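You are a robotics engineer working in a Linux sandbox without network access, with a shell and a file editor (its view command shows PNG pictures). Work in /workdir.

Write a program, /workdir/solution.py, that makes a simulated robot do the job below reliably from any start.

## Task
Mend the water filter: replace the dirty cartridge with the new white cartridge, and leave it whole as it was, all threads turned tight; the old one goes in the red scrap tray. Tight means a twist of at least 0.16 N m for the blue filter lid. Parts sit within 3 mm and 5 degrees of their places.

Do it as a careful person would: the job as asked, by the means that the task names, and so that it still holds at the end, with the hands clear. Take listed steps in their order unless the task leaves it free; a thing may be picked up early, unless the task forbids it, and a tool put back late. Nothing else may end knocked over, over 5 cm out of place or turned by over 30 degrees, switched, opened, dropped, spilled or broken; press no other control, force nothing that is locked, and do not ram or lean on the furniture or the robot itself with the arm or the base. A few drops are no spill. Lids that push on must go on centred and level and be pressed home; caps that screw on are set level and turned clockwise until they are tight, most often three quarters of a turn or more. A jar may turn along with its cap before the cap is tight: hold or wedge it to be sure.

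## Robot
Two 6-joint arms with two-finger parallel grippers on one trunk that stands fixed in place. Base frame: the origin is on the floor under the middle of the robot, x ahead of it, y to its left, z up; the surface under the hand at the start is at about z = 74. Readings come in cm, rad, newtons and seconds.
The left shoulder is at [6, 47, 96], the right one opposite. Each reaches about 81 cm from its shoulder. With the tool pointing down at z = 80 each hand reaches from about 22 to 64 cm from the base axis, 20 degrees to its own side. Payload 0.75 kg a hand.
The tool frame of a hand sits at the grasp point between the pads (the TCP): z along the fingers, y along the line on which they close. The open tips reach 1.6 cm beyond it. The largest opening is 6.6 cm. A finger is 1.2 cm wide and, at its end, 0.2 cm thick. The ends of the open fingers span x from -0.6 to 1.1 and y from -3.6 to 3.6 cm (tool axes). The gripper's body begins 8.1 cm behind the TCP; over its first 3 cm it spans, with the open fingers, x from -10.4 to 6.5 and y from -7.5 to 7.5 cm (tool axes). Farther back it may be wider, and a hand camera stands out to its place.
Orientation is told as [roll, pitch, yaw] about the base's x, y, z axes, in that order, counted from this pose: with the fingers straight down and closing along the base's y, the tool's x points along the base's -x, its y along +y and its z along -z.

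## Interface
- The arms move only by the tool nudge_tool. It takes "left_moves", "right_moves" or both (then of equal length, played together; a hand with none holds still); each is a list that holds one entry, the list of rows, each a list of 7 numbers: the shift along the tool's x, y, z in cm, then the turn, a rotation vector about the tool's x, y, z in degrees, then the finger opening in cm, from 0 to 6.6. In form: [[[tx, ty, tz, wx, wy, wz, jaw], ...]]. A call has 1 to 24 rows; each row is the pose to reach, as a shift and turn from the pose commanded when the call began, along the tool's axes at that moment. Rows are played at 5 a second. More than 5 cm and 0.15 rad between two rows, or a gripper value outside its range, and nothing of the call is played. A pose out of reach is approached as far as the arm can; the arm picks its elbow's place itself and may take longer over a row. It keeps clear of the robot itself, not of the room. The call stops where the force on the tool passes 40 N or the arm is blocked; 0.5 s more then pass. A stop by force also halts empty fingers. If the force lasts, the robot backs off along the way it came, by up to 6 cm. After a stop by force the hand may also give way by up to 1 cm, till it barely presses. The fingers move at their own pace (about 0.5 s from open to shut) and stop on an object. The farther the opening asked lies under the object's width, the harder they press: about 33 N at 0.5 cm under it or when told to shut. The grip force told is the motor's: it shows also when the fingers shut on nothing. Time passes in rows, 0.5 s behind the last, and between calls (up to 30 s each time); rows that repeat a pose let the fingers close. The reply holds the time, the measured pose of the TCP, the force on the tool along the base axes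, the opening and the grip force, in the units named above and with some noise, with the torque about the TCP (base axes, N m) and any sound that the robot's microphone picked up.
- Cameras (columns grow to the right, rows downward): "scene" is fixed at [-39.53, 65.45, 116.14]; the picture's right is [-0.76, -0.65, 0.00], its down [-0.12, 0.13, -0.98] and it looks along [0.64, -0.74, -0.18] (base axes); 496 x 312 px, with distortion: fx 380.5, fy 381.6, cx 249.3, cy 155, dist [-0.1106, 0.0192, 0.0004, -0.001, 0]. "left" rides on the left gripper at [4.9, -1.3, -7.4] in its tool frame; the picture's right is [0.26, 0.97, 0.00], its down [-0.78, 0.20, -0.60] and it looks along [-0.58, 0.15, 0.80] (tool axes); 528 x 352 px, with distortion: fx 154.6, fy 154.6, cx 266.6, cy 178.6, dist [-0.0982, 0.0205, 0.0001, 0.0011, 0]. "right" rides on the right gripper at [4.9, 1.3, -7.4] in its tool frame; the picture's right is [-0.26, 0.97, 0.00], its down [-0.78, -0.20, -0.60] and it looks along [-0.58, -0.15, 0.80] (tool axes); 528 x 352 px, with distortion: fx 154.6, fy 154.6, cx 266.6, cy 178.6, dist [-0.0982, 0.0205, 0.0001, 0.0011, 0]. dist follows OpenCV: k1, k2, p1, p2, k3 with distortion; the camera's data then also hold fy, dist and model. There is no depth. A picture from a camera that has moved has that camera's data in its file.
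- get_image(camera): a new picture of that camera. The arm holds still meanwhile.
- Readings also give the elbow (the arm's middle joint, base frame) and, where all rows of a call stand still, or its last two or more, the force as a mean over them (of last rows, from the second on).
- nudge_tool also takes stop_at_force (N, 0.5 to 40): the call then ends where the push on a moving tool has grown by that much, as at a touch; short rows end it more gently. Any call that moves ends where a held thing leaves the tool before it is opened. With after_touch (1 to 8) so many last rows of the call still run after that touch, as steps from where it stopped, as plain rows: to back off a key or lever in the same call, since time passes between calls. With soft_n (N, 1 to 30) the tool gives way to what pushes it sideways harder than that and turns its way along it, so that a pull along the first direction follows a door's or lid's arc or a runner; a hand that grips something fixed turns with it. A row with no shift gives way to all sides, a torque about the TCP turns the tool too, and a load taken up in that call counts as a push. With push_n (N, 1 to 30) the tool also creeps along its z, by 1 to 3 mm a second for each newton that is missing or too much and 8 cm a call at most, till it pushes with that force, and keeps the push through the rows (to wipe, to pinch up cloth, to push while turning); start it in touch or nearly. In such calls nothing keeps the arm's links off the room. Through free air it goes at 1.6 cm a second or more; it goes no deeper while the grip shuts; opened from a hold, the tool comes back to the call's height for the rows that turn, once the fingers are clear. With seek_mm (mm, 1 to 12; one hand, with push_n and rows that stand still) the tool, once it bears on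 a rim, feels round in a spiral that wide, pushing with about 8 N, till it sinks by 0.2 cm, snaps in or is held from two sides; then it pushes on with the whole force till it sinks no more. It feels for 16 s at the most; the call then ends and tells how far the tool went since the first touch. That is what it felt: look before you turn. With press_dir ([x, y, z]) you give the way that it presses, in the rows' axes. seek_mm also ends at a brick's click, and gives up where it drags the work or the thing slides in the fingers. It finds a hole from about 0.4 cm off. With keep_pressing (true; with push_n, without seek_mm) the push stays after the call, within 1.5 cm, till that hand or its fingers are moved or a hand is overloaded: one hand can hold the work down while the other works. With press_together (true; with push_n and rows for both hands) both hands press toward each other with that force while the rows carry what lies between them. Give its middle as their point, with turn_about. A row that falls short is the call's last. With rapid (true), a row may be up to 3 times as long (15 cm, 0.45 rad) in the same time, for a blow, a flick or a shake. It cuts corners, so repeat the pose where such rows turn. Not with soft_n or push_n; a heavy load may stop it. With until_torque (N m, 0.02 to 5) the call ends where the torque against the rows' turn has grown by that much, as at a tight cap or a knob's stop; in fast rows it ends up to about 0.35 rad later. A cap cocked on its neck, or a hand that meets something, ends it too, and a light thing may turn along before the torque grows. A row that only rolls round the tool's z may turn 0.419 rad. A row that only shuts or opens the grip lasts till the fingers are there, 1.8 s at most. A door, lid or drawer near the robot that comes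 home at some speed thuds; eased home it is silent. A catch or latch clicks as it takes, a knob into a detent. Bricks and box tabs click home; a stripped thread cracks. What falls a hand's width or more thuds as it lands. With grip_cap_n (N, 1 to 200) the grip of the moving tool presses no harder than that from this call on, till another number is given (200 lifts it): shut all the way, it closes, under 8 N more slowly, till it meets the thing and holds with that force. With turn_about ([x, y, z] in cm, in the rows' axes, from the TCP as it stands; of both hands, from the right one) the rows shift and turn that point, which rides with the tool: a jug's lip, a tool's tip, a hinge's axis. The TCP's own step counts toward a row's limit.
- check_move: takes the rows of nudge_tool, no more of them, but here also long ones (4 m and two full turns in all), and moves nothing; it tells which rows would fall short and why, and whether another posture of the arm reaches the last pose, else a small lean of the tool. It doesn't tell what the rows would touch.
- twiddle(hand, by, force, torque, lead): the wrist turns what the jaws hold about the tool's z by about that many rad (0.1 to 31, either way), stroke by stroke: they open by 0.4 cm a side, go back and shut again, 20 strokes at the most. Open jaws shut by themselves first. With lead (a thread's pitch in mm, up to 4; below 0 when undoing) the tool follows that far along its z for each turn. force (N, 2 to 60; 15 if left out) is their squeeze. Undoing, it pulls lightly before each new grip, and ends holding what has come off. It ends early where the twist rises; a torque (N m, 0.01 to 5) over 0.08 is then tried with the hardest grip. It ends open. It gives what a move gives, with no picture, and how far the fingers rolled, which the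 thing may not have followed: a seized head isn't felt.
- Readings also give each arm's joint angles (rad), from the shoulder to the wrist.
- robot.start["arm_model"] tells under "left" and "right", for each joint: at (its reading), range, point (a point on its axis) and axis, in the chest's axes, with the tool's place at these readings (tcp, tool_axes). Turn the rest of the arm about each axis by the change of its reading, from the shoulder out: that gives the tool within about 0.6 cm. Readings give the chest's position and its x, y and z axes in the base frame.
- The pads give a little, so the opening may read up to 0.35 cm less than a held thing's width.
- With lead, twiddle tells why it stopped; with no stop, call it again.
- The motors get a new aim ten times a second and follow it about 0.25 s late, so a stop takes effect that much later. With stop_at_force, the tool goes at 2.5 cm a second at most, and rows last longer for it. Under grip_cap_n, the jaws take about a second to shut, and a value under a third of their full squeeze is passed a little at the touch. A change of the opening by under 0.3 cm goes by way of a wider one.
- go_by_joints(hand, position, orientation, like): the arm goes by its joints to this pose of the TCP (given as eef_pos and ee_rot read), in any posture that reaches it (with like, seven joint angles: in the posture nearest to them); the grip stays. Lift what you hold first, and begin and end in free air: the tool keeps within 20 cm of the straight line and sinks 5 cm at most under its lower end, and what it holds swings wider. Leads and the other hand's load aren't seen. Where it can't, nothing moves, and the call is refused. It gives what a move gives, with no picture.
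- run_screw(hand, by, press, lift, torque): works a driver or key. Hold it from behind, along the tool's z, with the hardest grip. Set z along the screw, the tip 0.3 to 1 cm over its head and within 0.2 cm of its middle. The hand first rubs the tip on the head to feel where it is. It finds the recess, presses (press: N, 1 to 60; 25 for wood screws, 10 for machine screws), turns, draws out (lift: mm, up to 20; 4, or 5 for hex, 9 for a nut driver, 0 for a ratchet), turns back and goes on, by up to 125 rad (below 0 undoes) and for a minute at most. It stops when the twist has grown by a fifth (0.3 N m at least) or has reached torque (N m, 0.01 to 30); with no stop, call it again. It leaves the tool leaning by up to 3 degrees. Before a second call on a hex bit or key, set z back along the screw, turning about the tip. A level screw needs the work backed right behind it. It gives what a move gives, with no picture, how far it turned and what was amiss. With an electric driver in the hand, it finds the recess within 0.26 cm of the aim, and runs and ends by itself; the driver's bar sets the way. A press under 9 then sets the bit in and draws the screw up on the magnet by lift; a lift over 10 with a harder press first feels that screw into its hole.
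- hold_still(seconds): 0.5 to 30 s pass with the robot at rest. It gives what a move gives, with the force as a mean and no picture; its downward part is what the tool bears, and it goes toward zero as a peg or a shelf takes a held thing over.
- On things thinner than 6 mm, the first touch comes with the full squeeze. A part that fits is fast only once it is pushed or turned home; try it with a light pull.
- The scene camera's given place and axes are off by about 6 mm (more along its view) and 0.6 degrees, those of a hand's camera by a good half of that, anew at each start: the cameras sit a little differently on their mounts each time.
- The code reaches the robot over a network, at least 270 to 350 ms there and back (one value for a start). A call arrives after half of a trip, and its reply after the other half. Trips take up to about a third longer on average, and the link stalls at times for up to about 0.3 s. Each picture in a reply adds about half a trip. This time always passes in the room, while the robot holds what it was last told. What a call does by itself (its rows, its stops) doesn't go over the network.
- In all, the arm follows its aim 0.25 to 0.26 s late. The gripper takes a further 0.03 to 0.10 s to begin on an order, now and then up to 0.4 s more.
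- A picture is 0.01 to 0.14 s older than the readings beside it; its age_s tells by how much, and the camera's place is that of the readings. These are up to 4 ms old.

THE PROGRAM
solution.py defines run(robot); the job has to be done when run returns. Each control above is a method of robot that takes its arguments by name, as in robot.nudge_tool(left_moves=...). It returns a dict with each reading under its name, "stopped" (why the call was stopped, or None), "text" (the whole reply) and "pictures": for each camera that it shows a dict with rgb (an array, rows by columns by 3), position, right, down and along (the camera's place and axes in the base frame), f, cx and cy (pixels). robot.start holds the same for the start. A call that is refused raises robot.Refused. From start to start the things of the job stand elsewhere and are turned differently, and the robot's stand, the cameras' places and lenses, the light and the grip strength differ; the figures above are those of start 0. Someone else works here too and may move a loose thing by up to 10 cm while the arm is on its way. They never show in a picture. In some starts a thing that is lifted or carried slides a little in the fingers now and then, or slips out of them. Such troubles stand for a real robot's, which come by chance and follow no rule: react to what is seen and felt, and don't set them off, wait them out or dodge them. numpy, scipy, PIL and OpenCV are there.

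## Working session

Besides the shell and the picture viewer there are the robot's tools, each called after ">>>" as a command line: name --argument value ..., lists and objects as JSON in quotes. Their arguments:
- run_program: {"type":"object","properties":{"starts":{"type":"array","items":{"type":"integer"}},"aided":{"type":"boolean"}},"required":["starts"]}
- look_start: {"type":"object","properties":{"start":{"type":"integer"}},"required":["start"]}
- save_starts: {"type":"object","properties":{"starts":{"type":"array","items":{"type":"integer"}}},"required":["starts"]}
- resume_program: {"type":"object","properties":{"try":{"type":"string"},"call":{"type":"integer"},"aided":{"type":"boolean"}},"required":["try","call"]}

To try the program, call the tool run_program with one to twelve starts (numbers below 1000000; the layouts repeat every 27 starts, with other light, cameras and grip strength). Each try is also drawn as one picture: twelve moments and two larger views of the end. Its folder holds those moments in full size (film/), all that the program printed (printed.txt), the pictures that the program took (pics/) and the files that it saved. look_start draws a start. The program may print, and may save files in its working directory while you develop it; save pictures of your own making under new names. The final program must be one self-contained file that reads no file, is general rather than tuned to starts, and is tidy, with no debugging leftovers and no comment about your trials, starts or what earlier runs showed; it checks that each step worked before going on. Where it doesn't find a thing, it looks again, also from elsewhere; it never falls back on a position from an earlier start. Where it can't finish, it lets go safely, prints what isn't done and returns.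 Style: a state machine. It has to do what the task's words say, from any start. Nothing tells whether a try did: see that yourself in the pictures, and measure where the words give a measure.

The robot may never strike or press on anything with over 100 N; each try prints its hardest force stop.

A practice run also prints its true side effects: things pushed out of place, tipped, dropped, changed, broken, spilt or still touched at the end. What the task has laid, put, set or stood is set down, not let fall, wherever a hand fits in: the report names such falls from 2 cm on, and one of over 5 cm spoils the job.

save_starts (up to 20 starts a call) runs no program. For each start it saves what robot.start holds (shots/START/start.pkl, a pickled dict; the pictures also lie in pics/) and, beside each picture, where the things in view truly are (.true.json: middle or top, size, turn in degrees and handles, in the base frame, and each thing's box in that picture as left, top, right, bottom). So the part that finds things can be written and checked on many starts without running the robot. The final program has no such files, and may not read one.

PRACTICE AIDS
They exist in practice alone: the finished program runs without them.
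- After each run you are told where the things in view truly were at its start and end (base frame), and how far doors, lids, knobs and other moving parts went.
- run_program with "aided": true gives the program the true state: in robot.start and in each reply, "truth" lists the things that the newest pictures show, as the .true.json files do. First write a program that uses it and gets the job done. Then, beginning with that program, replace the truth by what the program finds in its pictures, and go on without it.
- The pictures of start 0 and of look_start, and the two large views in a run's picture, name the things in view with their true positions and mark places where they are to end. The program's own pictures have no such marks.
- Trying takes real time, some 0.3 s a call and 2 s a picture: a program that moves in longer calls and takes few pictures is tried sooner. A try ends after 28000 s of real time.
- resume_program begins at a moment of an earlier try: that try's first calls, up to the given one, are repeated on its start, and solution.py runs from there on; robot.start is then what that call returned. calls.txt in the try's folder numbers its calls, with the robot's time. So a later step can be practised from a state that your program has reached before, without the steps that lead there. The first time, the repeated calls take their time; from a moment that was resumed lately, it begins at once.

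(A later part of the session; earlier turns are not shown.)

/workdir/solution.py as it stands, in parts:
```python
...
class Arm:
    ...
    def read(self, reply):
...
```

>>> run_program --starts '[75,77,83,84,91,95]' --aided true

```text
start 75: the program ran to its end; ended at 948 s after 541 calls; force stops 0; side effects: none; picture: runs/034_start75/film.png
truly, at the start (base frame, cm): water filter housing middle [52.2, -11.5, 80.5], turned -118.0 degrees; white cartridge middle [45.5, 3.5, 80.1], turned 14.0 degrees; blue filter lid middle [52.2, -11.5, 89.7], turned -118.0 degrees; dirty cartridge middle [52.2, -11.5, 83.7], turned -118.0 degrees; scrap tray top [44.0, -32.0, 74.4], turned -90.0 degrees; cap holder middle [35.0, 2.0, 75.1], turned -90.0 degrees; brown pizza box lid flap middle [45.5, 26.2, 74.1], turned to 0.0 degrees (shut 90.0, open 0.0); red scrap tray middle [44.0, -32.0, 75.5], turned -90.0 degrees; brown pizza box right lid wing middle [34.2, 37.7, 74.1], turned to 0.0 degrees (shut 90.0, open 0.0)
truly, at the end (base frame, cm): water filter housing middle [52.1, -11.6, 80.5], turned -119.0 degrees; white cartridge middle [52.2, -11.6, 83.7], turned -5.0 degrees; blue filter lid middle [52.1, -11.6, 89.7], turned -51.0 degrees; dirty cartridge middle [44.1, -32.2, 80.5], turned -136.0 degrees; scrap tray top [44.0, -32.0, 74.4], turned -90.0 degrees; brown pizza box right lid wing middle [34.2, 37.7, 74.1], turned to 0.0 degrees (shut 90.0, open 0.0); red scrap tray middle [44.0, -32.0, 75.5], turned -90.0 degrees; brown pizza box lid middle [45.5, 38.0, 74.1], turned to 0.0 degrees (shut 90.0, open 0.0); brown pizza box right back ear middle [33.2, 50.4, 74.1], turned to 0.0 degrees (shut 90.0, open 0.0); brown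 pizza box lid flap middle [45.5, 26.2, 74.1], turned to 0.0 degrees (shut 90.0, open 0.0); brown pizza box back wall middle [45.5, 50.3, 74.1], turned to -0.0 degrees (shut 90.0, open 0.0); brown pizza box left lid wing middle [56.8, 37.7, 74.1], turned to 0.0 degrees (shut 90.0, open 0.0); brown pizza box middle [45.5, 63.2, 74.1], turned 180.0 degrees
truly, parts that move: brown pizza box lid flap turns from 90 (shut) to 0 (open) degrees: 0 at the start, 0 to 0 on the way, 0 at the end; brown pizza box right lid wing turns from 90 (shut) to 0 (open) degrees: 0 at the start, 0 to 0 on the way, 0 at the end; brown pizza box lid turns from 90 (shut) to 0 (open) degrees: 0 at the start, 0 to 0 on the way, 0 at the end; brown pizza box left lid wing turns from 90 (shut) to 0 (open) degrees: 0 at the start, 0 to 0 on the way, 0 at the end; brown pizza box back wall turns from 90 (shut) to 0 (open) degrees: -0 at the start, -0 to -0 on the way, -0 at the end; brown pizza box left back ear turns from 90 (shut) to 0 (open) degrees: 0 at the start, 0 to 0 on the way, 0 at the end; brown pizza box right back ear turns from 90 (shut) to 0 (open) degrees: 0 at the start, 0 to 0 on the way, 0 at the end; brown pizza box right side turns from 90 (shut) to 0 (open) degrees: 0 at the start, 0 to 0 on the way, 0 at the end
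  fake in park_cap/holster_cap
  fake in scrap_old/pick_up/take/travel/move
  fake in insert_new/fetch/pick_up/take/seize/settle/move
  fake in refit_cap/travel/rise/move
  the lid bears a twist of 0.38 N m

start 77: the program ran to its end; ended at 923 s after 525 calls; force stops 0; side effects: none; picture: runs/034_start77/film.png
truly, at the start (base frame, cm): water filter housing middle [51.6, -13.3, 80.5], turned -104.0 degrees; white cartridge middle [53.6, 1.0, 80.1], turned 40.0 degrees; blue filter lid middle [51.6, -13.3, 89.7], turned -104.0 degrees; dirty cartridge middle [51.6, -13.3, 83.7], turned -104.0 degrees; scrap tray top [44.0, -32.0, 74.4], turned -90.0 degrees; cap holder middle [35.0, 2.0, 75.1], turned -90.0 degrees; red scrap tray middle [44.0, -32.0, 75.5], turned -90.0 degrees; brown pizza box lid flap middle [45.5, 26.2, 74.1], turned to 0.0 degrees (shut 90.0, open 0.0)
truly, at the end (base frame, cm): water filter housing middle [51.6, -13.1, 80.5], turned -104.0 degrees; white cartridge middle [51.6, -13.0, 83.7], turned 12.0 degrees; blue filter lid middle [51.6, -13.1, 89.7], turned -42.0 degrees; dirty cartridge middle [44.2, -31.6, 80.5], turned -119.0 degrees; scrap tray top [44.0, -32.0, 74.4], turned -90.0 degrees; brown pizza box right lid wing middle [34.2, 37.7, 74.1], turned to 0.0 degrees (shut 90.0, open 0.0); red scrap tray middle [44.0, -32.0, 75.5], turned -90.0 degrees; brown pizza box lid middle [45.5, 38.0, 74.1], turned to 0.0 degrees (shut 90.0, open 0.0); brown pizza box back wall middle [45.5, 50.3, 74.1], turned to -0.0 degrees (shut 90.0, open 0.0); brown pizza box lid flap middle [45.5, 26.2, 74.1], turned to 0.0 degrees (shut 90.0, open 0.0); brown pizza box left lid wing middle [56.8, 37.7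, 74.1], turned to 0.0 degrees (shut 90.0, open 0.0)
truly, parts that move: brown pizza box lid flap turns from 90 (shut) to 0 (open) degrees: 0 at the start, 0 to 0 on the way, 0 at the end; brown pizza box right lid wing turns from 90 (shut) to 0 (open) degrees: 0 at the start, 0 to 0 on the way, 0 at the end; brown pizza box lid turns from 90 (shut) to 0 (open) degrees: 0 at the start, 0 to 0 on the way, 0 at the end; brown pizza box left lid wing turns from 90 (shut) to 0 (open) degrees: 0 at the start, 0 to 0 on the way, 0 at the end; brown pizza box back wall turns from 90 (shut) to 0 (open) degrees: -0 at the start, -0 to -0 on the way, -0 at the end; brown pizza box left back ear turns from 90 (shut) to 0 (open) degrees: 0 at the start, 0 to 0 on the way, 0 at the end; brown pizza box right back ear turns from 90 (shut) to 0 (open) degrees: 0 at the start, 0 to 0 on the way, 0 at the end; brown pizza box right side turns from 90 (shut) to 0 (open) degrees: 0 at the start, 0 to 0 on the way, 0 at the end
  fake in park_lid/stand_aside/put/lower/move
  fake in park_cap/pick_up/take/travel/move
  fake in scrap_old/put/lower/move
  fake in insert_new/fetch/pick_up/take/seize/settle/move
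  fake in refit_cap/put/line_up/travel/move
  the lid bears a twist of 0.45 N m
  fake in put_back/shift_filter/take/seize/settle/move
  fake in withdraw/rest/travel/move

start 83: the program ran to its end; ended at 977 s after 549 calls; force stops 0; side effects: none; picture: runs/034_start83/film.png
truly, at the start (base frame, cm): water filter housing middle [47.2, -14.0, 80.5], turned -118.0 degrees; white cartridge middle [57.6, 5.9, 80.1], turned 77.0 degrees; blue filter lid middle [47.2, -14.0, 89.7], turned -118.0 degrees; dirty cartridge middle [47.2, -14.0, 83.7], turned -118.0 degrees; scrap tray top [39.0, -32.0, 74.4], turned -90.0 degrees; cap holder middle [30.0, 2.0, 75.1], turned -90.0 degrees; red scrap tray middle [39.0, -32.0, 75.5], turned -90.0 degrees; brown pizza box lid flap middle [40.5, 26.2, 74.1], turned to 0.0 degrees (shut 90.0, open 0.0); leaflet middle [67.9, -39.0, 87.3], turned -90.0 degrees; brown pizza box right lid wing middle [29.2, 37.7, 74.1], turned to 0.0 degrees (shut 90.0, open 0.0)
truly, at the end (base frame, cm): water filter housing middle [47.1, -13.9, 80.5], turned -117.0 degrees; white cartridge middle [47.0, -13.9, 83.7], turned 43.0 degrees; yellow centring cap middle [47.1, -13.9, 90.1], turned -122.0 degrees; blue filter lid middle [47.1, -13.9, 89.7], turned -62.0 degrees; dirty cartridge middle [38.9, -31.9, 80.5], turned -111.0 degrees; scrap tray top [39.0, -32.0, 74.4], turned -90.0 degrees; red scrap tray middle [39.0, -32.0, 75.5], turned -90.0 degrees; brown pizza box right lid wing middle [29.2, 37.7, 74.1], turned to 0.0 degrees (shut 90.0, open 0.0); brown pizza box lid middle [40.5, 38.0, 74.1], turned to 0.0 degrees (shut 90.0, open 0.0); brown pizza box right back ear middle [28.2, 50.4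, 74.1], turned to 0.0 degrees (shut 90.0, open 0.0); brown pizza box lid flap middle [40.5, 26.2, 74.1], turned to 0.0 degrees (shut 90.0, open 0.0); brown pizza box back wall middle [40.5, 50.3, 74.1], turned to -0.0 degrees (shut 90.0, open 0.0); brown pizza box left lid wing middle [51.8, 37.7, 74.1], turned to 0.0 degrees (shut 90.0, open 0.0); brown pizza box left back ear middle [52.8, 50.4, 74.1], turned to 0.0 degrees (shut 90.0, open 0.0); leaflet middle [67.9, -39.0, 87.3], turned -90.0 degrees; brown pizza box middle [40.5, 63.2, 74.1], turned 180.0 degrees
truly, parts that move: brown pizza box lid flap turns from 90 (shut) to 0 (open) degrees: 0 at the start, 0 to 0 on the way, 0 at the end; brown pizza box right lid wing turns from 90 (shut) to 0 (open) degrees: 0 at the start, 0 to 0 on the way, 0 at the end; brown pizza box lid turns from 90 (shut) to 0 (open) degrees: 0 at the start, 0 to 0 on the way, 0 at the end; brown pizza box left lid wing turns from 90 (shut) to 0 (open) degrees: 0 at the start, 0 to 0 on the way, 0 at the end; brown pizza box back wall turns from 90 (shut) to 0 (open) degrees: -0 at the start, -0 to -0 on the way, -0 at the end; brown pizza box left back ear turns from 90 (shut) to 0 (open) degrees: 0 at the start, 0 to 0 on the way, 0 at the end; brown pizza box left side turns from 90 (shut) to 0 (open) degrees: 0 at the start, 0 to 0 on the way, 0 at the end; brown pizza box right back ear turns from 90 (shut) to 0 (open) degrees: 0 at the start, 0 to 0 on the way, 0 at the end
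  fake in unscrew/stroke/seize/settle/move
  fake in park_lid/pick_up/take/seize/lower/move
  fake in scrap_old/pick_up/take/seize/settle/move
  fake in insert_new/fetch/pick_up/take/rest/travel/move
  fake in set_lid/fetch/pick_up/take/seize/lower/move
  the lid bears a twist of 0.37 N m

start 84: the program ran to its end; ended at 871 s after 511 calls; force stops 0; side effects: none; picture: runs/034_start84/film.png
truly, at the start (base frame, cm): water filter housing middle [31.3, -19.4, 80.5], turned -99.0 degrees; white cartridge middle [37.4, 3.0, 80.1], turned 154.0 degrees; blue filter lid middle [31.3, -19.4, 89.7], turned -99.0 degrees; dirty cartridge middle [31.3, -19.4, 83.7], turned -99.0 degrees; scrap tray top [39.0, -37.0, 74.4], turned -90.0 degrees; brown pizza box back wall middle [40.5, 45.4, 74.1], turned to -0.0 degrees (shut 90.0, open 0.0); brown pizza box middle [40.5, 58.2, 74.1], turned -180.0 degrees; brown pizza box right back ear middle [28.2, 45.4, 74.1], turned to 0.0 degrees (shut 90.0, open 0.0); brown pizza box left back ear middle [52.8, 45.4, 74.1], turned to 0.0 degrees (shut 90.0, open 0.0); brown pizza box lid middle [40.5, 33.1, 74.1], turned to 0.0 degrees (shut 90.0, open 0.0); brown pizza box right side middle [28.2, 58.2, 74.1], turned to 0.0 degrees (shut 90.0, open 0.0); brown pizza box left side middle [52.8, 58.2, 74.1], turned to 0.0 degrees (shut 90.0, open 0.0); brown pizza box right lid wing middle [29.2, 32.7, 74.1], turned to 0.0 degrees (shut 90.0, open 0.0); brown pizza box left lid wing middle [51.8, 32.7, 74.1], turned to 0.0 degrees (shut 90.0, open 0.0); brown pizza box front wall middle [40.5, 71.0, 74.1], turned to -0.0 degrees (shut 90.0, open 0.0); leaflet middle [70.8, 58.0, 87.3], turned -90.0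 degrees
truly, at the end (base frame, cm): water filter housing middle [31.2, -19.3, 80.5], turned -99.0 degrees; white cartridge middle [31.1, -19.2, 83.7], turned 145.0 degrees; blue filter lid middle [31.2, -19.3, 89.7], turned -37.0 degrees; dirty cartridge middle [39.1, -37.0, 80.5], turned -130.0 degrees; scrap tray top [39.0, -37.0, 74.4], turned -90.0 degrees; red scrap tray middle [39.0, -37.0, 75.5], turned -90.0 degrees; brown pizza box right lid wing middle [29.2, 32.7, 74.1], turned to 0.0 degrees (shut 90.0, open 0.0); brown pizza box right back ear middle [28.2, 45.4, 74.1], turned to 0.0 degrees (shut 90.0, open 0.0); brown pizza box lid middle [40.5, 33.1, 74.1], turned to 0.0 degrees (shut 90.0, open 0.0); brown pizza box back wall middle [40.5, 45.4, 74.1], turned to -0.0 degrees (shut 90.0, open 0.0); brown pizza box lid flap middle [40.5, 21.2, 74.1], turned to 0.0 degrees (shut 90.0, open 0.0); brown pizza box left lid wing middle [51.8, 32.7, 74.1], turned to 0.0 degrees (shut 90.0, open 0.0); brown pizza box left back ear middle [52.8, 45.4, 74.1], turned to 0.0 degrees (shut 90.0, open 0.0); brown pizza box middle [40.5, 58.2, 74.1], turned -180.0 degrees; leaflet middle [66.4, -44.8, 87.3], turned -93.0 degrees; brown pizza box left side middle [52.8, 58.2, 74.1], turned to 0.0 degrees (shut 90.0, open 0.0)
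truly, parts that move: brown pizza box back wall turns from 90 (shut) to 0 (open) degrees: -0 at the start, -0 to -0 on the way, -0 at the end; brown pizza box right back ear turns from 90 (shut) to 0 (open) degrees: 0 at the start, 0 to 0 on the way, 0 at the end; brown pizza box left back ear turns from 90 (shut) to 0 (open) degrees: 0 at the start, 0 to 0 on the way, 0 at the end; brown pizza box lid turns from 90 (shut) to 0 (open) degrees: 0 at the start, 0 to 0 on the way, 0 at the end; brown pizza box right side turns from 90 (shut) to 0 (open) degrees: 0 at the start, 0 to 0 on the way, 0 at the end; brown pizza box left side turns from 90 (shut) to 0 (open) degrees: 0 at the start, 0 to 0 on the way, 0 at the end; brown pizza box right lid wing turns from 90 (shut) to 0 (open) degrees: 0 at the start, 0 to 0 on the way, 0 at the end; brown pizza box left lid wing turns from 90 (shut) to 0 (open) degrees: 0 at the start, 0 to 0 on the way, 0 at the end
  fake in unscrew/stroke/travel/move
  fake in park_lid/stand_aside/put/lower/move
  fake in park_cap/holster_cap
  fake in scrap_old/pick_up/take/seize/settle/move
  fake in insert_new/put/line_up/lower/move
  fake in refit_cap/travel/rise/move
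  fake in set_lid/line_up/settle/move
  the lid bears a twist of 0.42 N m

start 91: the program ran to its end; ended at 1157 s after 648 calls; force stops 1, the hardest at 40 N; side effects: none; picture: runs/034_start91/film.png
truly, at the start (base frame, cm): water filter housing middle [49.7, -13.3, 80.5], turned -88.0 degrees; white cartridge middle [41.1, 9.0, 80.1], turned -174.0 degrees; blue filter lid middle [49.7, -13.3, 89.7], turned -88.0 degrees; dirty cartridge middle [49.7, -13.3, 83.7], turned -88.0 degrees; scrap tray top [44.0, -32.0, 74.4], turned -90.0 degrees; cap holder middle [35.0, 2.0, 75.1], turned -90.0 degrees; brown pizza box lid flap middle [45.5, 26.2, 74.1], turned to 0.0 degrees (shut 90.0, open 0.0); red scrap tray middle [44.0, -32.0, 75.5], turned -90.0 degrees
truly, at the end (base frame, cm): water filter housing middle [49.5, -13.4, 80.5], turned -87.0 degrees; white cartridge middle [49.5, -13.4, 83.7], turned 152.0 degrees; blue filter lid middle [49.5, -13.4, 89.7], turned 134.0 degrees; dirty cartridge middle [44.1, -32.0, 80.5], turned -107.0 degrees; scrap tray top [44.0, -32.0, 74.4], turned -90.0 degrees; brown pizza box right lid wing middle [34.2, 37.7, 74.1], turned to 0.0 degrees (shut 90.0, open 0.0); red scrap tray middle [44.0, -32.0, 75.5], turned -90.0 degrees; brown pizza box lid middle [45.5, 38.1, 74.1], turned to 0.0 degrees (shut 90.0, open 0.0); brown pizza box right back ear middle [33.2, 50.4, 74.1], turned to 0.0 degrees (shut 90.0, open 0.0); brown pizza box lid flap middle [45.5, 26.2, 74.1], turned to 0.0 degrees (shut 90.0, open 0.0); brown pizza box back wall middle [45.5, 50.4, 74.1], turned to -0.0 degrees (shut 90.0, open 0.0); brown pizza box left lid wing middle [56.8, 37.7, 74.1],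 turned to 0.0 degrees (shut 90.0, open 0.0); brown pizza box right side middle [33.2, 63.2, 74.1], turned to 0.0 degrees (shut 90.0, open 0.0); brown pizza box left back ear middle [57.8, 50.4, 74.1], turned to 0.0 degrees (shut 90.0, open 0.0); brown pizza box middle [45.5, 63.2, 74.1], turned -180.0 degrees
truly, parts that move: brown pizza box lid flap turns from 90 (shut) to 0 (open) degrees: 0 at the start, 0 to 0 on the way, 0 at the end; brown pizza box right lid wing turns from 90 (shut) to 0 (open) degrees: 0 at the start, 0 to 0 on the way, 0 at the end; brown pizza box lid turns from 90 (shut) to 0 (open) degrees: 0 at the start, 0 to 0 on the way, 0 at the end; brown pizza box left lid wing turns from 90 (shut) to 0 (open) degrees: 0 at the start, 0 to 0 on the way, 0 at the end; brown pizza box back wall turns from 90 (shut) to 0 (open) degrees: -0 at the start, -0 to -0 on the way, -0 at the end; brown pizza box left back ear turns from 90 (shut) to 0 (open) degrees: 0 at the start, 0 to 0 on the way, 0 at the end; brown pizza box right back ear turns from 90 (shut) to 0 (open) degrees: 0 at the start, 0 to 0 on the way, 0 at the end; brown pizza box right side turns from 90 (shut) to 0 (open) degrees: 0 at the start, 0 to 0 on the way, 0 at the end
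  fake in park_lid/stand_aside
  fake in scrap_old/pick_up/take/travel/move
  fake in insert_new/put/line_up/lower/move
  fake in refit_cap/put/lower/move
  fake in set_lid/line_up/travel/move
  the right arm was stopped: stopped in row 3 (right hand): the force on the tool passed its limit at 40 N (the readings are from after the stop); the commanded pose is now the measured one
  fake in tighten/stroke/release/rise/move
  the lid bears a twist of 0.48 N m
  fake in put_back/shift_filter/rise/move
  fake in withdraw/rest/travel/move

start 95: the program ran to its end; ended at 1166 s after 691 calls; force stops 0; side effects: none; picture: runs/034_start95/film.png
truly, at the start (base frame, cm): water filter housing middle [52.6, -13.4, 80.5], turned -121.0 degrees; white cartridge middle [57.2, 8.4, 80.1], turned -115.0 degrees; blue filter lid middle [52.6, -13.4, 89.7], turned -121.0 degrees; dirty cartridge middle [52.6, -13.4, 83.7], turned -121.0 degrees; scrap tray top [49.0, -32.0, 74.4], turned -90.0 degrees; cap holder middle [40.0, 2.0, 75.1], turned -90.0 degrees; brown pizza box lid flap middle [50.5, 26.2, 74.1], turned to 0.0 degrees (shut 90.0, open 0.0); red scrap tray middle [49.0, -32.0, 75.5], turned -90.0 degrees
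truly, at the end (base frame, cm): water filter housing middle [52.3, -13.5, 80.5], turned -122.0 degrees; white cartridge middle [52.3, -13.6, 83.7], turned -157.0 degrees; blue filter lid middle [52.3, -13.5, 89.7], turned -84.0 degrees; dirty cartridge middle [49.2, -32.0, 80.5], turned -148.0 degrees; scrap tray top [49.0, -32.0, 74.4], turned -90.0 degrees; brown pizza box right lid wing middle [39.2, 37.7, 74.1], turned to 0.0 degrees (shut 90.0, open 0.0); red scrap tray middle [49.0, -32.0, 75.5], turned -90.0 degrees; brown pizza box lid middle [50.5, 38.1, 74.1], turned to 0.0 degrees (shut 90.0, open 0.0); brown pizza box lid flap middle [50.5, 26.2, 74.1], turned to 0.0 degrees (shut 90.0, open 0.0); brown pizza box left lid wing middle [61.8, 37.7, 74.1], turned to 0.0 degrees (shut 90.0, open 0.0)
truly, parts that move: brown pizza box lid flap turns from 90 (shut) to 0 (open) degrees: 0 at the start, 0 to 0 on the way, 0 at the end; brown pizza box right lid wing turns from 90 (shut) to 0 (open) degrees: 0 at the start, 0 to 0 on the way, 0 at the end; brown pizza box lid turns from 90 (shut) to 0 (open) degrees: 0 at the start, 0 to 0 on the way, 0 at the end; brown pizza box left lid wing turns from 90 (shut) to 0 (open) degrees: 0 at the start, 0 to 0 on the way, 0 at the end; brown pizza box back wall turns from 90 (shut) to 0 (open) degrees: -0 at the start, -0 to -0 on the way, -0 at the end; brown pizza box right back ear turns from 90 (shut) to 0 (open) degrees: 0 at the start, 0 to 0 on the way, 0 at the end; brown pizza box left back ear turns from 90 (shut) to 0 (open) degrees: 0 at the start, 0 to 0 on the way, 0 at the end; brown pizza box right side turns from 90 (shut) to 0 (open) degrees: 0 at the start, 0 to 0 on the way, 0 at the end
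  fake in unscrew/find_lid/locate_site/view_of/travel/move
  fake in park_cap/holster_cap/put/line_up/settle/move
  fake in scrap_old
  fake in insert_new/fetch/pick_up/take/seize/lower/move
  fake in refit_cap
  fake in set_lid/lower/move
  fake in tighten/stroke/seize/settle/move
  the lid bears a twist of 0.41 N m
```

```bash
cd /workdir && sh dev/mk.sh final && wc -l solution.py && awk 'length>120' solution.py | head && grep -n -i -E "truth|pickle|open\(|dev\.txt|trace|fault" solution.py | head -20; python -c "import ast;ast.parse(open('solution.py').read())"; cp -r src old/src_035; cp solution.py old/solution_035.py; cat dev/mk.sh
```

```text
1466 solution.py
427:        picks = np.random.default_rng(0).choice(count, (3000, 4), p=odds / odds.sum())
552:Part = namedtuple("Part", "points contrast hidden_by", defaults=[()])
# sh dev/mk.sh        -> traced build;  sh dev/mk.sh final -> tidy build
if [ "$1" = final ]; then cat src/[1-8]*.py > solution.py; else cat src/[1-8]*.py dev/trace.py > solution.py; fi
python3 -c "import ast;ast.parse(open('solution.py').read())"
```

```bash
cd /workdir && sed -n 1,520p solution.py
```

```text
"""Replace the cartridge of the water filter.

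The hand cameras first calibrate both arms on the grain of the table. A state machine then unscrews the lid, parks it
and the centring cap under it, swaps the cartridges and puts the filter together again. After a step that went wrong it
looks over the table, rights what has fallen and takes that step anew. Lengths are in cm, angles in rad.
"""
from collections import Counter, namedtuple
from functools import reduce

import cv2
import numpy as np
from scipy.optimize import least_squares
from scipy.spatial.transform import Rotation

TABLE = 74.0
OPEN = 6.6
UP = np.array([0.0, 0.0, 1.0])
FINGERS_DOWN = np.diag([-1.0, 1.0, -1.0])
DEG = np.pi / 180


class Trouble(Exception):
    """A step did not work."""


# ---------------------------------------------------------------- geometry

def norm(v):
    return float(np.linalg.norm(v))


def turn(vector):
    return cv2.Rodrigues(np.asarray(vector, float))[0]


def turn_vector(matrix):
    return Rotation.from_matrix(matrix).as_rotvec()


def tool_axes(yaw, lean=0.0):
    """Fingers down, then leaned toward the heading `yaw`."""
    return turn(UP * yaw) @ turn([0, -lean, 0]) @ FINGERS_DOWN


def at(xy, z):
    return np.array([xy[0], xy[1], z], float)


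def wrap(angle, period=2 * np.pi):
    return (angle + period / 2) % period - period / 2


class Pose:
    """A place and three axes. Calling it carries points from its frame into the outer one."""

    def __init__(self, p, rot=np.eye(3)):
        self.p, self.rot = np.array(p, float), rot

    def __call__(self, points):
        return self.p + np.asarray(points) @ self.rot.T

    def __matmul__(self, other):
        return Pose(self(other.p), self.rot @ other.rot)

    def inverse(self):
        return Pose(-self.p @ self.rot, self.rot.T)

    def raised(self, by):
        return Pose(self.p + UP * by, self.rot)

    def level(self, z):
        return Pose(at(self.p, z), self.rot)

    @property
    def yaw(self):
        return np.arctan2(-self.rot[0, 1], self.rot[1, 1])

    @property
    def tilt(self):
        return np.arccos(np.clip(self.rot[2, 2], -1, 1))


def upright(p, yaw=0.0):
    return Pose(p, turn(UP * yaw))


def tipped(angle):
    return Pose(np.zeros(3), turn([0, angle, 0]))


def apart(a, b):
    """The distance between two places, seen from above."""
    return norm(a[:2] - b[:2])


def blur(image, sigma):
    return cv2.GaussianBlur(image, (0, 0), sigma)


def sample(image, uv):
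    return cv2.remap(image, np.clip(uv, -1e4, 1e4).astype(np.float32), None, cv2.INTER_LINEAR)


# ---------------------------------------------------------------- arms

class Chain:
    """The nominal kinematics of an arm."""

    def __init__(self, start, side):
        model = start["arm_model"][side]
        origin, axes = np.array(start["chest position"]), np.array(start["chest axes"])
        self.used = [i for i, axis in enumerate(model["axis"]) if norm(axis) > 0.5]
        self.zero = np.array(model["at"])[self.used]
        self.limits = np.array(model["range"])[self.used]
        self.points = np.array(model["point"])[self.used] @ axes + origin
        self.axes = np.array(model["axis"])[self.used] @ axes
        self.axes /= np.linalg.norm(self.axes, axis=1, keepdims=True)
        self.tcp = np.array(model["tcp"]) @ axes + origin
        self.tool = Rotation.from_matrix((np.array(model["tool_axes"]) @ axes).T).as_matrix()

    def forward(self, q):
        """The tool's pose and the Jacobian."""
        rot, shift, axes, points = np.eye(3), np.zeros(3), [], []
        for axis, point, angle in zip(self.axes, self.points, q - self.zero):
            axes.append(rot @ axis)
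            points.append(rot @ point + shift)
            rot = rot @ turn(axis * angle)
            shift = points[-1] - rot @ point
        p = rot @ self.tcp + shift
        return Pose(p, rot @ self.tool), np.vstack([np.cross(axes, p - np.array(points)).T, np.array(axes).T])

    def inverse(self, goal, q):
        """The joint angles for a pose, found from q, and by how many cm they miss it."""
        q = np.array(q, float)
        for _ in range(50):
            now, jac = self.forward(q)
            error = np.r_[goal.p - now.p, 20 * turn_vector(goal.rot @ now.rot.T)]
            if norm(error) < 1e-3:
                break
            jac[3:] *= 20
            step = np.linalg.solve(jac.T @ jac + 0.2 * np.eye(6), jac.T @ error)
            q += step / max(1, abs(step).max() / 0.3)
            q = np.r_[np.clip(q, *self.limits.T)[:5], wrap(q[5])]
        return q, norm(error) + 20 * norm(q - np.clip(q, *self.limits.T))


class Arm:
    """An arm with soft, sticky joints, moved by the true pose of its tool."""

    STICKING = np.array([0.10, 0.85, 0.35, 0.12, 0.22, 0.25]) * DEG
    SAG = np.array([0.0, -0.5, -0.3, 0.0, 0.0, 0.0]) * DEG
    STRETCH, WRIST = 59.3, [0, 0, -20.0]

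    def __init__(self, robot, side):
        self.robot, self.side = robot, side
        self.chain = Chain(robot.start, side)
        self.shoulder = self.chain.points[1]
        self.errors = np.zeros(12)  # joint offsets, then shift and turn of the camera on its mount
        self.lag = np.zeros(6)      # by how much each joint's aim leads it
        self.jaw = OPEN
        self.load = None            # the thing in the hand
        self.hold = None            # the tool's pose in that thing's frame
        self.width = 0.0            # the opening at which it was gripped
        self.read(robot.start)
        self.mount = self.pose().inverse() @ View(robot.start["pictures"][side])

    def read(self, reply):
        self.stopped = reply.get("stopped")
        rot = Rotation.from_euler("xyz", reply[self.side + "_ee_rot"]).as_matrix() @ FINGERS_DOWN
        q = np.array(reply[self.side + "_joint angles"])[self.chain.used]
        self.q = self.chain.inverse(Pose(reply[self.side + "_eef_pos"], rot), q)[0]
        self.opening = reply[self.side + "_opening"]
        self.push = reply[self.side + "_ft_force"][2]
        self.twist = reply[self.side + "_ft_torque"][2]

    def pose(self, q=None):
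        return self.chain.forward((self.q if q is None else q) + self.errors[:6])[0]

    def camera(self, q, errors):
        mount = Pose(self.mount.p + errors[6:9], turn(errors[9:]) @ self.mount.rot)
        return self.chain.forward(q + errors[:6])[0] @ mount

    def joints(self, goal, near=None):
        q, miss = self.chain.inverse(goal, (self.q if near is None else near) + self.errors[:6])
        return q - self.errors[:6], miss

    def heading(self, p):
        return np.arctan2(p[1] - self.shoulder[1], p[0] - self.shoulder[0])

    def drawn_in(self, goal):
        """The pose, shifted toward the shoulder at its own height as far as the arm's length needs."""
        out = goal(self.WRIST) - self.shoulder
        excess = norm(out[:2]) - np.sqrt(self.STRETCH ** 2 - out[2] ** 2)
        return Pose(goal.p - at(out, 0) * max(excess, 0) / norm(out[:2]), goal.rot)

    def reaches(self, goal):
        q, miss = self.joints(goal)
        return miss < 0.02 and q[4] > 0.25 and norm(goal(self.WRIST) - self.shoulder) < self.STRETCH

    def aim(self):
        return self.q + self.lag + self.SAG

    def send(self, rows, **options):
        rows = [np.r_[row, self.jaw].round(4).tolist() for row in rows]
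        self.read(self.robot.nudge_tool(**{self.side + "_moves": [rows]}, **options))

    def play(self, aims):
        """Send joint aims as rows."""
        origin = self.chain.forward(self.aim())[0].inverse()
        steps = [origin @ self.chain.forward(aim)[0] for aim in aims]
        self.send([np.r_[step.p, turn_vector(step.rot) / DEG] for step in steps])
        self.lag = np.clip(aims[-1] - self.SAG - self.q, -self.STICKING, self.STICKING)
        if self.load and self.opening < 0.6 * self.width:
            self.load, lost = None, self.load
            lost.pose = upright(at(self.pose().p, lost.level()))
            raise Trouble(f"the {lost.name} slipped out of the hand")
        if self.stopped:
            raise Trouble(f"the {self.side} arm was stopped: {self.stopped}")

    def move(self, goal, step=3.0, swing=0.11):
        """Go straight to a pose, leading each joint by what its friction holds back."""
        start, end = self.pose(), self.joints(self.drawn_in(goal))[0]
        way = [self.pose(q).rot for q in np.linspace(self.q, end, 9)]
        spin = 8 * max(norm(turn_vector(a @ b.T)) for a, b in zip(way, way[1:]))
        count = int(np.ceil(max(norm(goal.p - start.p) / step, spin / swing, 1)))
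        q, lag, aims = self.q, self.lag, [self.aim()]
        for part in np.arange(1, count + 1) / count:
            guide = self.q + (end - self.q) * part
            between = Pose(start.p + (goal.p - start.p) * part, self.pose(guide).rot)
            new, miss = self.joints(self.drawn_in(between), guide)
            if miss > 0.6:
                raise Trouble(f"the {self.side} arm cannot reach {goal.p.round(1)}")
            share = np.clip((abs(new - q) - 0.05 * DEG / count) / (0.1 * DEG), 0, 1)
            lag = lag + share * (np.sign(new - q) * self.STICKING - lag)
            q, aim = new, new + lag + self.SAG
            row = self.pose(aims[-1]).inverse() @ self.pose(aim)
            pieces = 1 + int(max(norm(row.p) / 4.8, norm(turn_vector(row.rot)) / 0.145))
            aims += list(np.linspace(aims[-1], aim, pieces + 1)[1:])
        for first in range(1, len(aims), 24):
            self.play(aims[first:first + 24])

    def settle(self, goal, point=(0, 0, 0), within=0.1, height=0.25):
        """Correct the pose until a point of the tool is where that pose would have it."""
        for attempt in range(12):
            now = self.pose()
            error, slack = goal(point) - now(point), 1 + attempt / 8
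            if max(norm(error[:2]) / within, abs(error[2]) / height,
                   norm(turn_vector(goal.rot @ now.rot.T)) / DEG) < slack:
                return
            self.move(goal, step=0.8)
        raise Trouble(f"the {self.side} hand does not come to rest at {goal.p.round(1)}")

    def rise(self, z, step=1.0):
        """Go straight up to height z."""
        goal = self.pose().level(z)
        for _ in range(3):
            if self.pose().p[2] < z - 0.5:
                self.move(goal, step)

    def lower(self, goal, step=0.5):
        """Sink toward a pose in short steps, until there or held up; tells how far above it the tool stays."""
        gap, stalls = self.pose().p[2] - goal.p[2], 0
        while gap > 0.1 and stalls < 3:
            way = min(step, gap + 0.1)
            self.move(goal.raised(gap - way), step=0.4)
            before, gap = gap, self.pose().p[2] - goal.p[2]
            stalls = stalls + 1 if before - gap < 0.3 * way else 0
            if self.push > (7 if stalls else 11):
                break
        return gap

    def roll(self, angle, per_row, **options):
        """Turn the wrist, clockwise from above where the angle is positive."""
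        count = min(int(np.ceil(abs(angle) / per_row)), 23)
        self.send([[0, 0, 0, 0, 0, part * angle / DEG] for part in np.linspace(0, 1, count + 1)], **options)
        self.lag[5] = 0

    def grip(self, jaw):
        self.jaw = jaw
        self.send(np.zeros((3, 6)))

    def let_go(self):
        """Open a little and stop bearing down, so that the fingertips drag nothing along."""
        self.load, self.jaw = None, min(1.6 * self.width, OPEN)
        self.send([np.r_[0.8 * UP @ self.pose().rot, 0, 0, 0]] * 4)
        self.lag = np.zeros(6)

    def look(self):
        return View(self.robot.get_image(camera=self.side)["pictures"][self.side], self)


# ---------------------------------------------------------------- pictures

class View(Pose):
    """A picture and the pose of its camera."""

    def __init__(self, picture, arm=None):
        axes = np.stack([picture[k] for k in ("right", "down", "along")], 1)
        super().__init__(picture["position"], Rotation.from_matrix(axes).as_matrix())
        self.rgb = np.asarray(picture["rgb"], np.float32)
        self.smooth = blur(self.rgb, 0.7)
        self.focal = np.array([picture["f"], picture.get("fy", picture["f"])])
        self.centre = np.array([picture["cx"], picture["cy"]])
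        self.dist = np.array(picture.get("dist", np.zeros(5)), float)
        self.arm = arm
        if arm:
            self.q = arm.chain.inverse(self @ arm.mount.inverse(), arm.q)[0]
            self.follow_model()
            self.opening, self.load, self.hold = arm.opening, arm.load, arm.hold

    def project(self, points):
        local = (points - self.p) @ self.rot
        depth = np.maximum(local[..., 2], 1e-3)
        x, y = local[..., 0] / depth, local[..., 1] / depth
        r2 = np.minimum(x * x + y * y, 9)
        k1, k2, p1, p2, k3 = self.dist
        gain = 1 + r2 * (k1 + r2 * (k2 + r2 * k3))
        return np.stack([x * gain + 2 * p1 * x * y + p2 * (r2 + 2 * x * x),
                         y * gain + 2 * p2 * x * y + p1 * (r2 + 2 * y * y)], -1) * self.focal + self.centre

    def detail(self, point):
        """How closely the view shows a point: zero if it is out of sight, else the more the nearer it is."""
        return sample(free_pixels(self), self.project(point[None, None]))[0, 0] / norm(point - self.p)

    def tool(self):
        """The pose of the tool that carries the camera."""
        return self @ self.arm.camera(self.q, self.arm.errors).inverse() @ self.arm.pose(self.q)

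    def follow_model(self):
        camera = self.arm.camera(self.q, self.arm.errors)
        self.p, self.rot = camera.p, camera.rot

    def correct(self, change):
        self.p, self.rot = self.p + change[:3], turn(change[3:]) @ self.rot

    def off_model(self, errors=None):
        """Shift and turn from where the arm's model puts the camera."""
        camera = self.arm.camera(self.q, self.arm.errors if errors is None else errors)
        return np.r_[self.p - camera.p, turn_vector(self.rot @ camera.rot.T)]


def plane(xs, ys, z):
    x, y = np.meshgrid(xs, ys, indexing="ij")
    return np.stack([x, y, np.full_like(x, z)], -1)


class Table:
    """A map of the table's grain. Matching pictures on it tells the cameras' true poses and the arms' errors."""

    PER_CM, CELL = 4, 20
    GRID = plane(np.arange(15, 85, 1 / PER_CM), np.arange(-60, 40, 1 / PER_CM), TABLE)
    CELLS = GRID[CELL // 2::CELL, CELL // 2::CELL]
    ERROR_WEIGHT = 1 / np.r_[np.array([0.7, 0.7, 0.8, 2.5, 2.5, 2.5]) * DEG, [0.4] * 3, [0.4 * DEG] * 3] ** 2
    POSE_WEIGHT = 1 / np.r_[[0.04] * 3, [0.06 * DEG] * 3] ** 2
    ROUGH_WEIGHT = 1 / np.r_[[0.6] * 3, [3 * DEG] * 3] ** 2

    def __init__(self, arms):
        self.arms, self.views, self.map = arms, [], None

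    def grain(self, view):
        """The fine pattern of the wood as seen from straight above, and where the view shows it."""
        if not hasattr(view, "wood"):
            r, g, b = cv2.split(blur(view.rgb, 1.2) + 2)
            wood = ((r > 70) & (r > 1.35 * b) & (g > 1.12 * b) & (r < 1.9 * g) & (r > 1.05 * g)).astype(np.uint8)
            wood = cv2.erode(cv2.dilate(wood, np.ones((3, 3))), np.ones((9, 9)), borderValue=0)
            view.wood = np.dstack([np.log(view.rgb @ np.float32([0.3, 0.55, 0.15]) + 10), wood])
        light, seen = cv2.split(sample(view.wood, view.project(self.GRID)))
        ray = self.GRID - view.p
        seen = ((seen > 0.99) & (np.hypot(ray[..., 0], ray[..., 1]) < -1.5 * ray[..., 2])).astype(np.float32)
        fine, wide = (blur(light * seen, sigma) / (blur(seen, sigma) + 1e-4) for sigma in (0.8, 3.5))
        return (fine - wide) * seen, seen

    @staticmethod
    def flow(view, points):
        """How table points seen by fixed pixels move with the camera's shift and turn."""
        ray = points - view.p
        shift = np.tile(np.eye(2, 3), (len(points), 1, 1))
        shift[:, :, 2] = -ray[:, :2] / ray[:, 2:]
        return np.concatenate([shift, np.cross(ray[:, None], shift)], 2)

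    def match(self, first, second):
        """Places where two patterns agree, the small shifts between them there and their weights."""
        def total(image):
            return cv2.resize(image, self.CELLS.shape[1::-1], interpolation=cv2.INTER_AREA) * self.CELL ** 2

        both = cv2.erode(first[1] * second[1], np.ones((3, 3)))
        gx, gy = (g * both * self.PER_CM for g in np.gradient((first[0] + second[0]) / 2))
        a, b = first[0] * both, second[0] * both
        count = total(both)
        good = (count > 0.3 * self.CELL ** 2) & (total(a * b) > 0.45 * np.sqrt(total(a * a) * total(b * b) + 1e-9))
        tensor = np.stack([total(u * v)[good] for u in (gx, gy) for v in (gx, gy)], 1).reshape(-1, 2, 2)
        spread = np.linalg.inv(tensor + 1e-6 * np.eye(2))
        shifts = np.einsum("nij,nj->ni", spread, np.stack([total(g * (b - a))[good] for g in (gx, gy)], 1))
        noise = 12 * total((b - a) ** 2)[good] / count[good] + 1e-5
        return self.CELLS[good], shifts, np.linalg.inv(spread * noise[:, None, None] + 0.02 ** 2 * np.eye(2))

    @staticmethod
    def normal_equations(jac, shifts, weights, guess):
        rest = shifts + jac @ guess
        misfit = np.einsum("ni,nij,nj->n", rest, weights, rest)
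        weighted = jac.transpose(0, 2, 1) @ (weights / (1 + misfit / max(6, 3 * np.median(misfit)))[:, None, None])
        return (weighted @ jac).sum(0), (weighted @ shifts[..., None]).sum(0)[:, 0]

    def search(self, view, reach):
        """Bring a view that lies up to `reach` cm off onto the map; tells how well they then agree."""
        pattern, seen = self.grain(view)
        far, half = int(reach * self.PER_CM), 18
        padded = np.pad(self.map[0], far)
        points, scores = [], []
        for i in range(half, seen.shape[0] - half, half):
            for j in range(half, seen.shape[1] - half, half):
                patch = np.s_[i - half:i + half, j - half:j + half]
                if seen[patch].mean() < 0.6 or self.map[1][patch].mean() < 0.4:
                    continue
                around = padded[i - half:i + half + 2 * far, j - half:j + half + 2 * far]
                own = (pattern[patch] ** 2).sum() + 1e-6
                other = np.maximum(cv2.matchTemplate(around ** 2, seen[patch], cv2.TM_CCORR), 0) + 0.1 * own
                scores.append(cv2.matchTemplate(around, pattern[patch], cv2.TM_CCORR) / np.sqrt(own * other))
                points.append(self.GRID[i, j])
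        count = len(points)
        if count < 5:
            return 0.0
        scores = np.maximum(scores, 0.01) ** 2
        jac = self.flow(view, np.array(points))
        peaks = np.stack(np.unravel_index(scores.reshape(count, -1).argmax(1), scores.shape[1:]), 1)
        odds = scores.max((1, 2)).astype(float) ** 2
        picks = np.random.default_rng(0).choice(count, (3000, 4), p=odds / odds.sum())
        a = jac[picks].reshape(-1, 8, 6).transpose(0, 2, 1) / 0.15
        b = (peaks[picks].reshape(-1, 8, 1) - far) / self.PER_CM / 0.15
        guesses = np.linalg.solve(a @ a.transpose(0, 2, 1) + np.diag(self.ROUGH_WEIGHT), a @ b)[..., 0]
        cells = np.clip(np.rint(np.einsum("nij,kj->kni", jac, guesses) * self.PER_CM).astype(int) + far, 0, 2 * far)
        agreement = scores[np.arange(count), cells[..., 0], cells[..., 1]].mean(1)
        view.correct(guesses[agreement.argmax()])
        return agreement.max()

    def add(self, view):
        """Take a view into the map, if it fits."""
        view.follow_model()
        if self.views:
            self.search(view, 8)
            if self.search(view, 2) < 0.25:
                return False
        self.views.append(view)
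        self.adjust(2)
        return True

    def adjust(self, rounds):
        """Fit all the map's views and both arms' errors together."""
        count = len(self.views)
        size = 6 * count + 12 * len(self.arms)
        slots = np.arange(6 * count).reshape(count, 6)
        arm_slots = dict(zip(self.arms, np.arange(6 * count, size).reshape(-1, 12)))
        for _ in range(rounds):
            base, pull = np.zeros((size, size)), np.zeros(size)
            for arm, index in arm_slots.items():
                base[index, index] += self.ERROR_WEIGHT
                pull[index] += self.ERROR_WEIGHT * arm.errors
            for view, slot in zip(self.views, slots):
                off = view.off_model()
                slopes = [(view.off_model(view.arm.errors + d) - off) / 1e-4 for d in np.eye(12) * 1e-4]
                jac, index = np.hstack([np.eye(6), np.transpose(slopes)]), np.r_[slot, arm_slots[view.arm]]
                base[np.ix_(index, index)] += jac.T * self.POSE_WEIGHT @ jac
                pull[index] += jac.T * self.POSE_WEIGHT @ off
            grains = [self.grain(view) for view in self.views]
            pairs = []
            for i in range(count):
                for j in range(i):
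                    points, shifts, weights = self.match(grains[i], grains[j])
                    if len(points) > 5:
                        jac = np.concatenate([self.flow(self.views[i], points), -self.flow(self.views[j], points)], 2)
                        pairs.append((np.r_[slots[i], slots[j]], jac, shifts, weights * 2 / count))
            change = np.zeros(size)
            for _ in range(4):
                matrix, vector = base.copy(), pull.copy()
                for index, *pair in pairs:
                    block, part = self.normal_equations(*pair, change[index])
                    matrix[np.ix_(index, index)] += block
                    vector[index] += part
                change = -np.linalg.solve(matrix, vector)
            for view, slot in zip(self.views, slots):
                view.correct(change[slot])
            for arm, index in arm_slots.items():
                arm.errors = arm.errors + change[index]
        pattern, seen = np.sum([self.grain(view) for view in self.views], 0)
        self.map = pattern / np.maximum(seen, 1), np.minimum(seen, 1)

    def bare(self):
        """The cells of the map at which the views agree on the grain."""
        grains = [self.grain(view) for view in self.views]
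        count = sum(seen for _, seen in grains)
        even = np.array([p / np.sqrt(blur(p * p, 4) / (blur(seen, 4) + 1e-3) + 1e-5) for p, seen in grains])
        agreement = (even.sum(0) ** 2 - (even ** 2).sum(0)) / np.maximum(count * (count - 1), 1)
        return cv2.morphologyEx(np.uint8(blur(agreement, 4) > 0.25), cv2.MORPH_OPEN, np.ones((13, 13))) > 0


# ---------------------------------------------------------------- fitting shapes to outlines

def rings(*profile):
    """Points on circles about the z axis, each given as (radius, z)."""
    angles = np.linspace(0, 2 * np.pi, 48, endpoint=False)
    return np.vstack([np.c_[r * np.cos(angles), r * np.sin(angles), np.full(48, z)] for r, z in profile])


def box(half_x, half_y, low, high):
    return np.array([[x, y, z] for x in (-half_x, half_x) for y in (-half_y, half_y) for z in (low, high)])


def silhouette(view, points):
    """The corners of a convex body's outline, as indices."""
    local = (points - view.p) @ view.rot
    flat = local[:, :2] / np.maximum(local[:, 2:], 0.3)
    return cv2.convexHull(flat.astype(np.float32), returnPoints=False)[:, 0]


def outline(view, points, spacing=2.0):
    """Evenly spaced points of a convex body's outline: their weights on the corners, pixels and outward normals."""
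    corners = silhouette(view, points)
    corners = np.r_[corners, corners[0]]
    steps = np.linalg.norm(np.diff(view.project(points[corners]), axis=0), axis=1)
    way = np.r_[0, np.cumsum(np.clip(steps, 1e-6, 400))]
```

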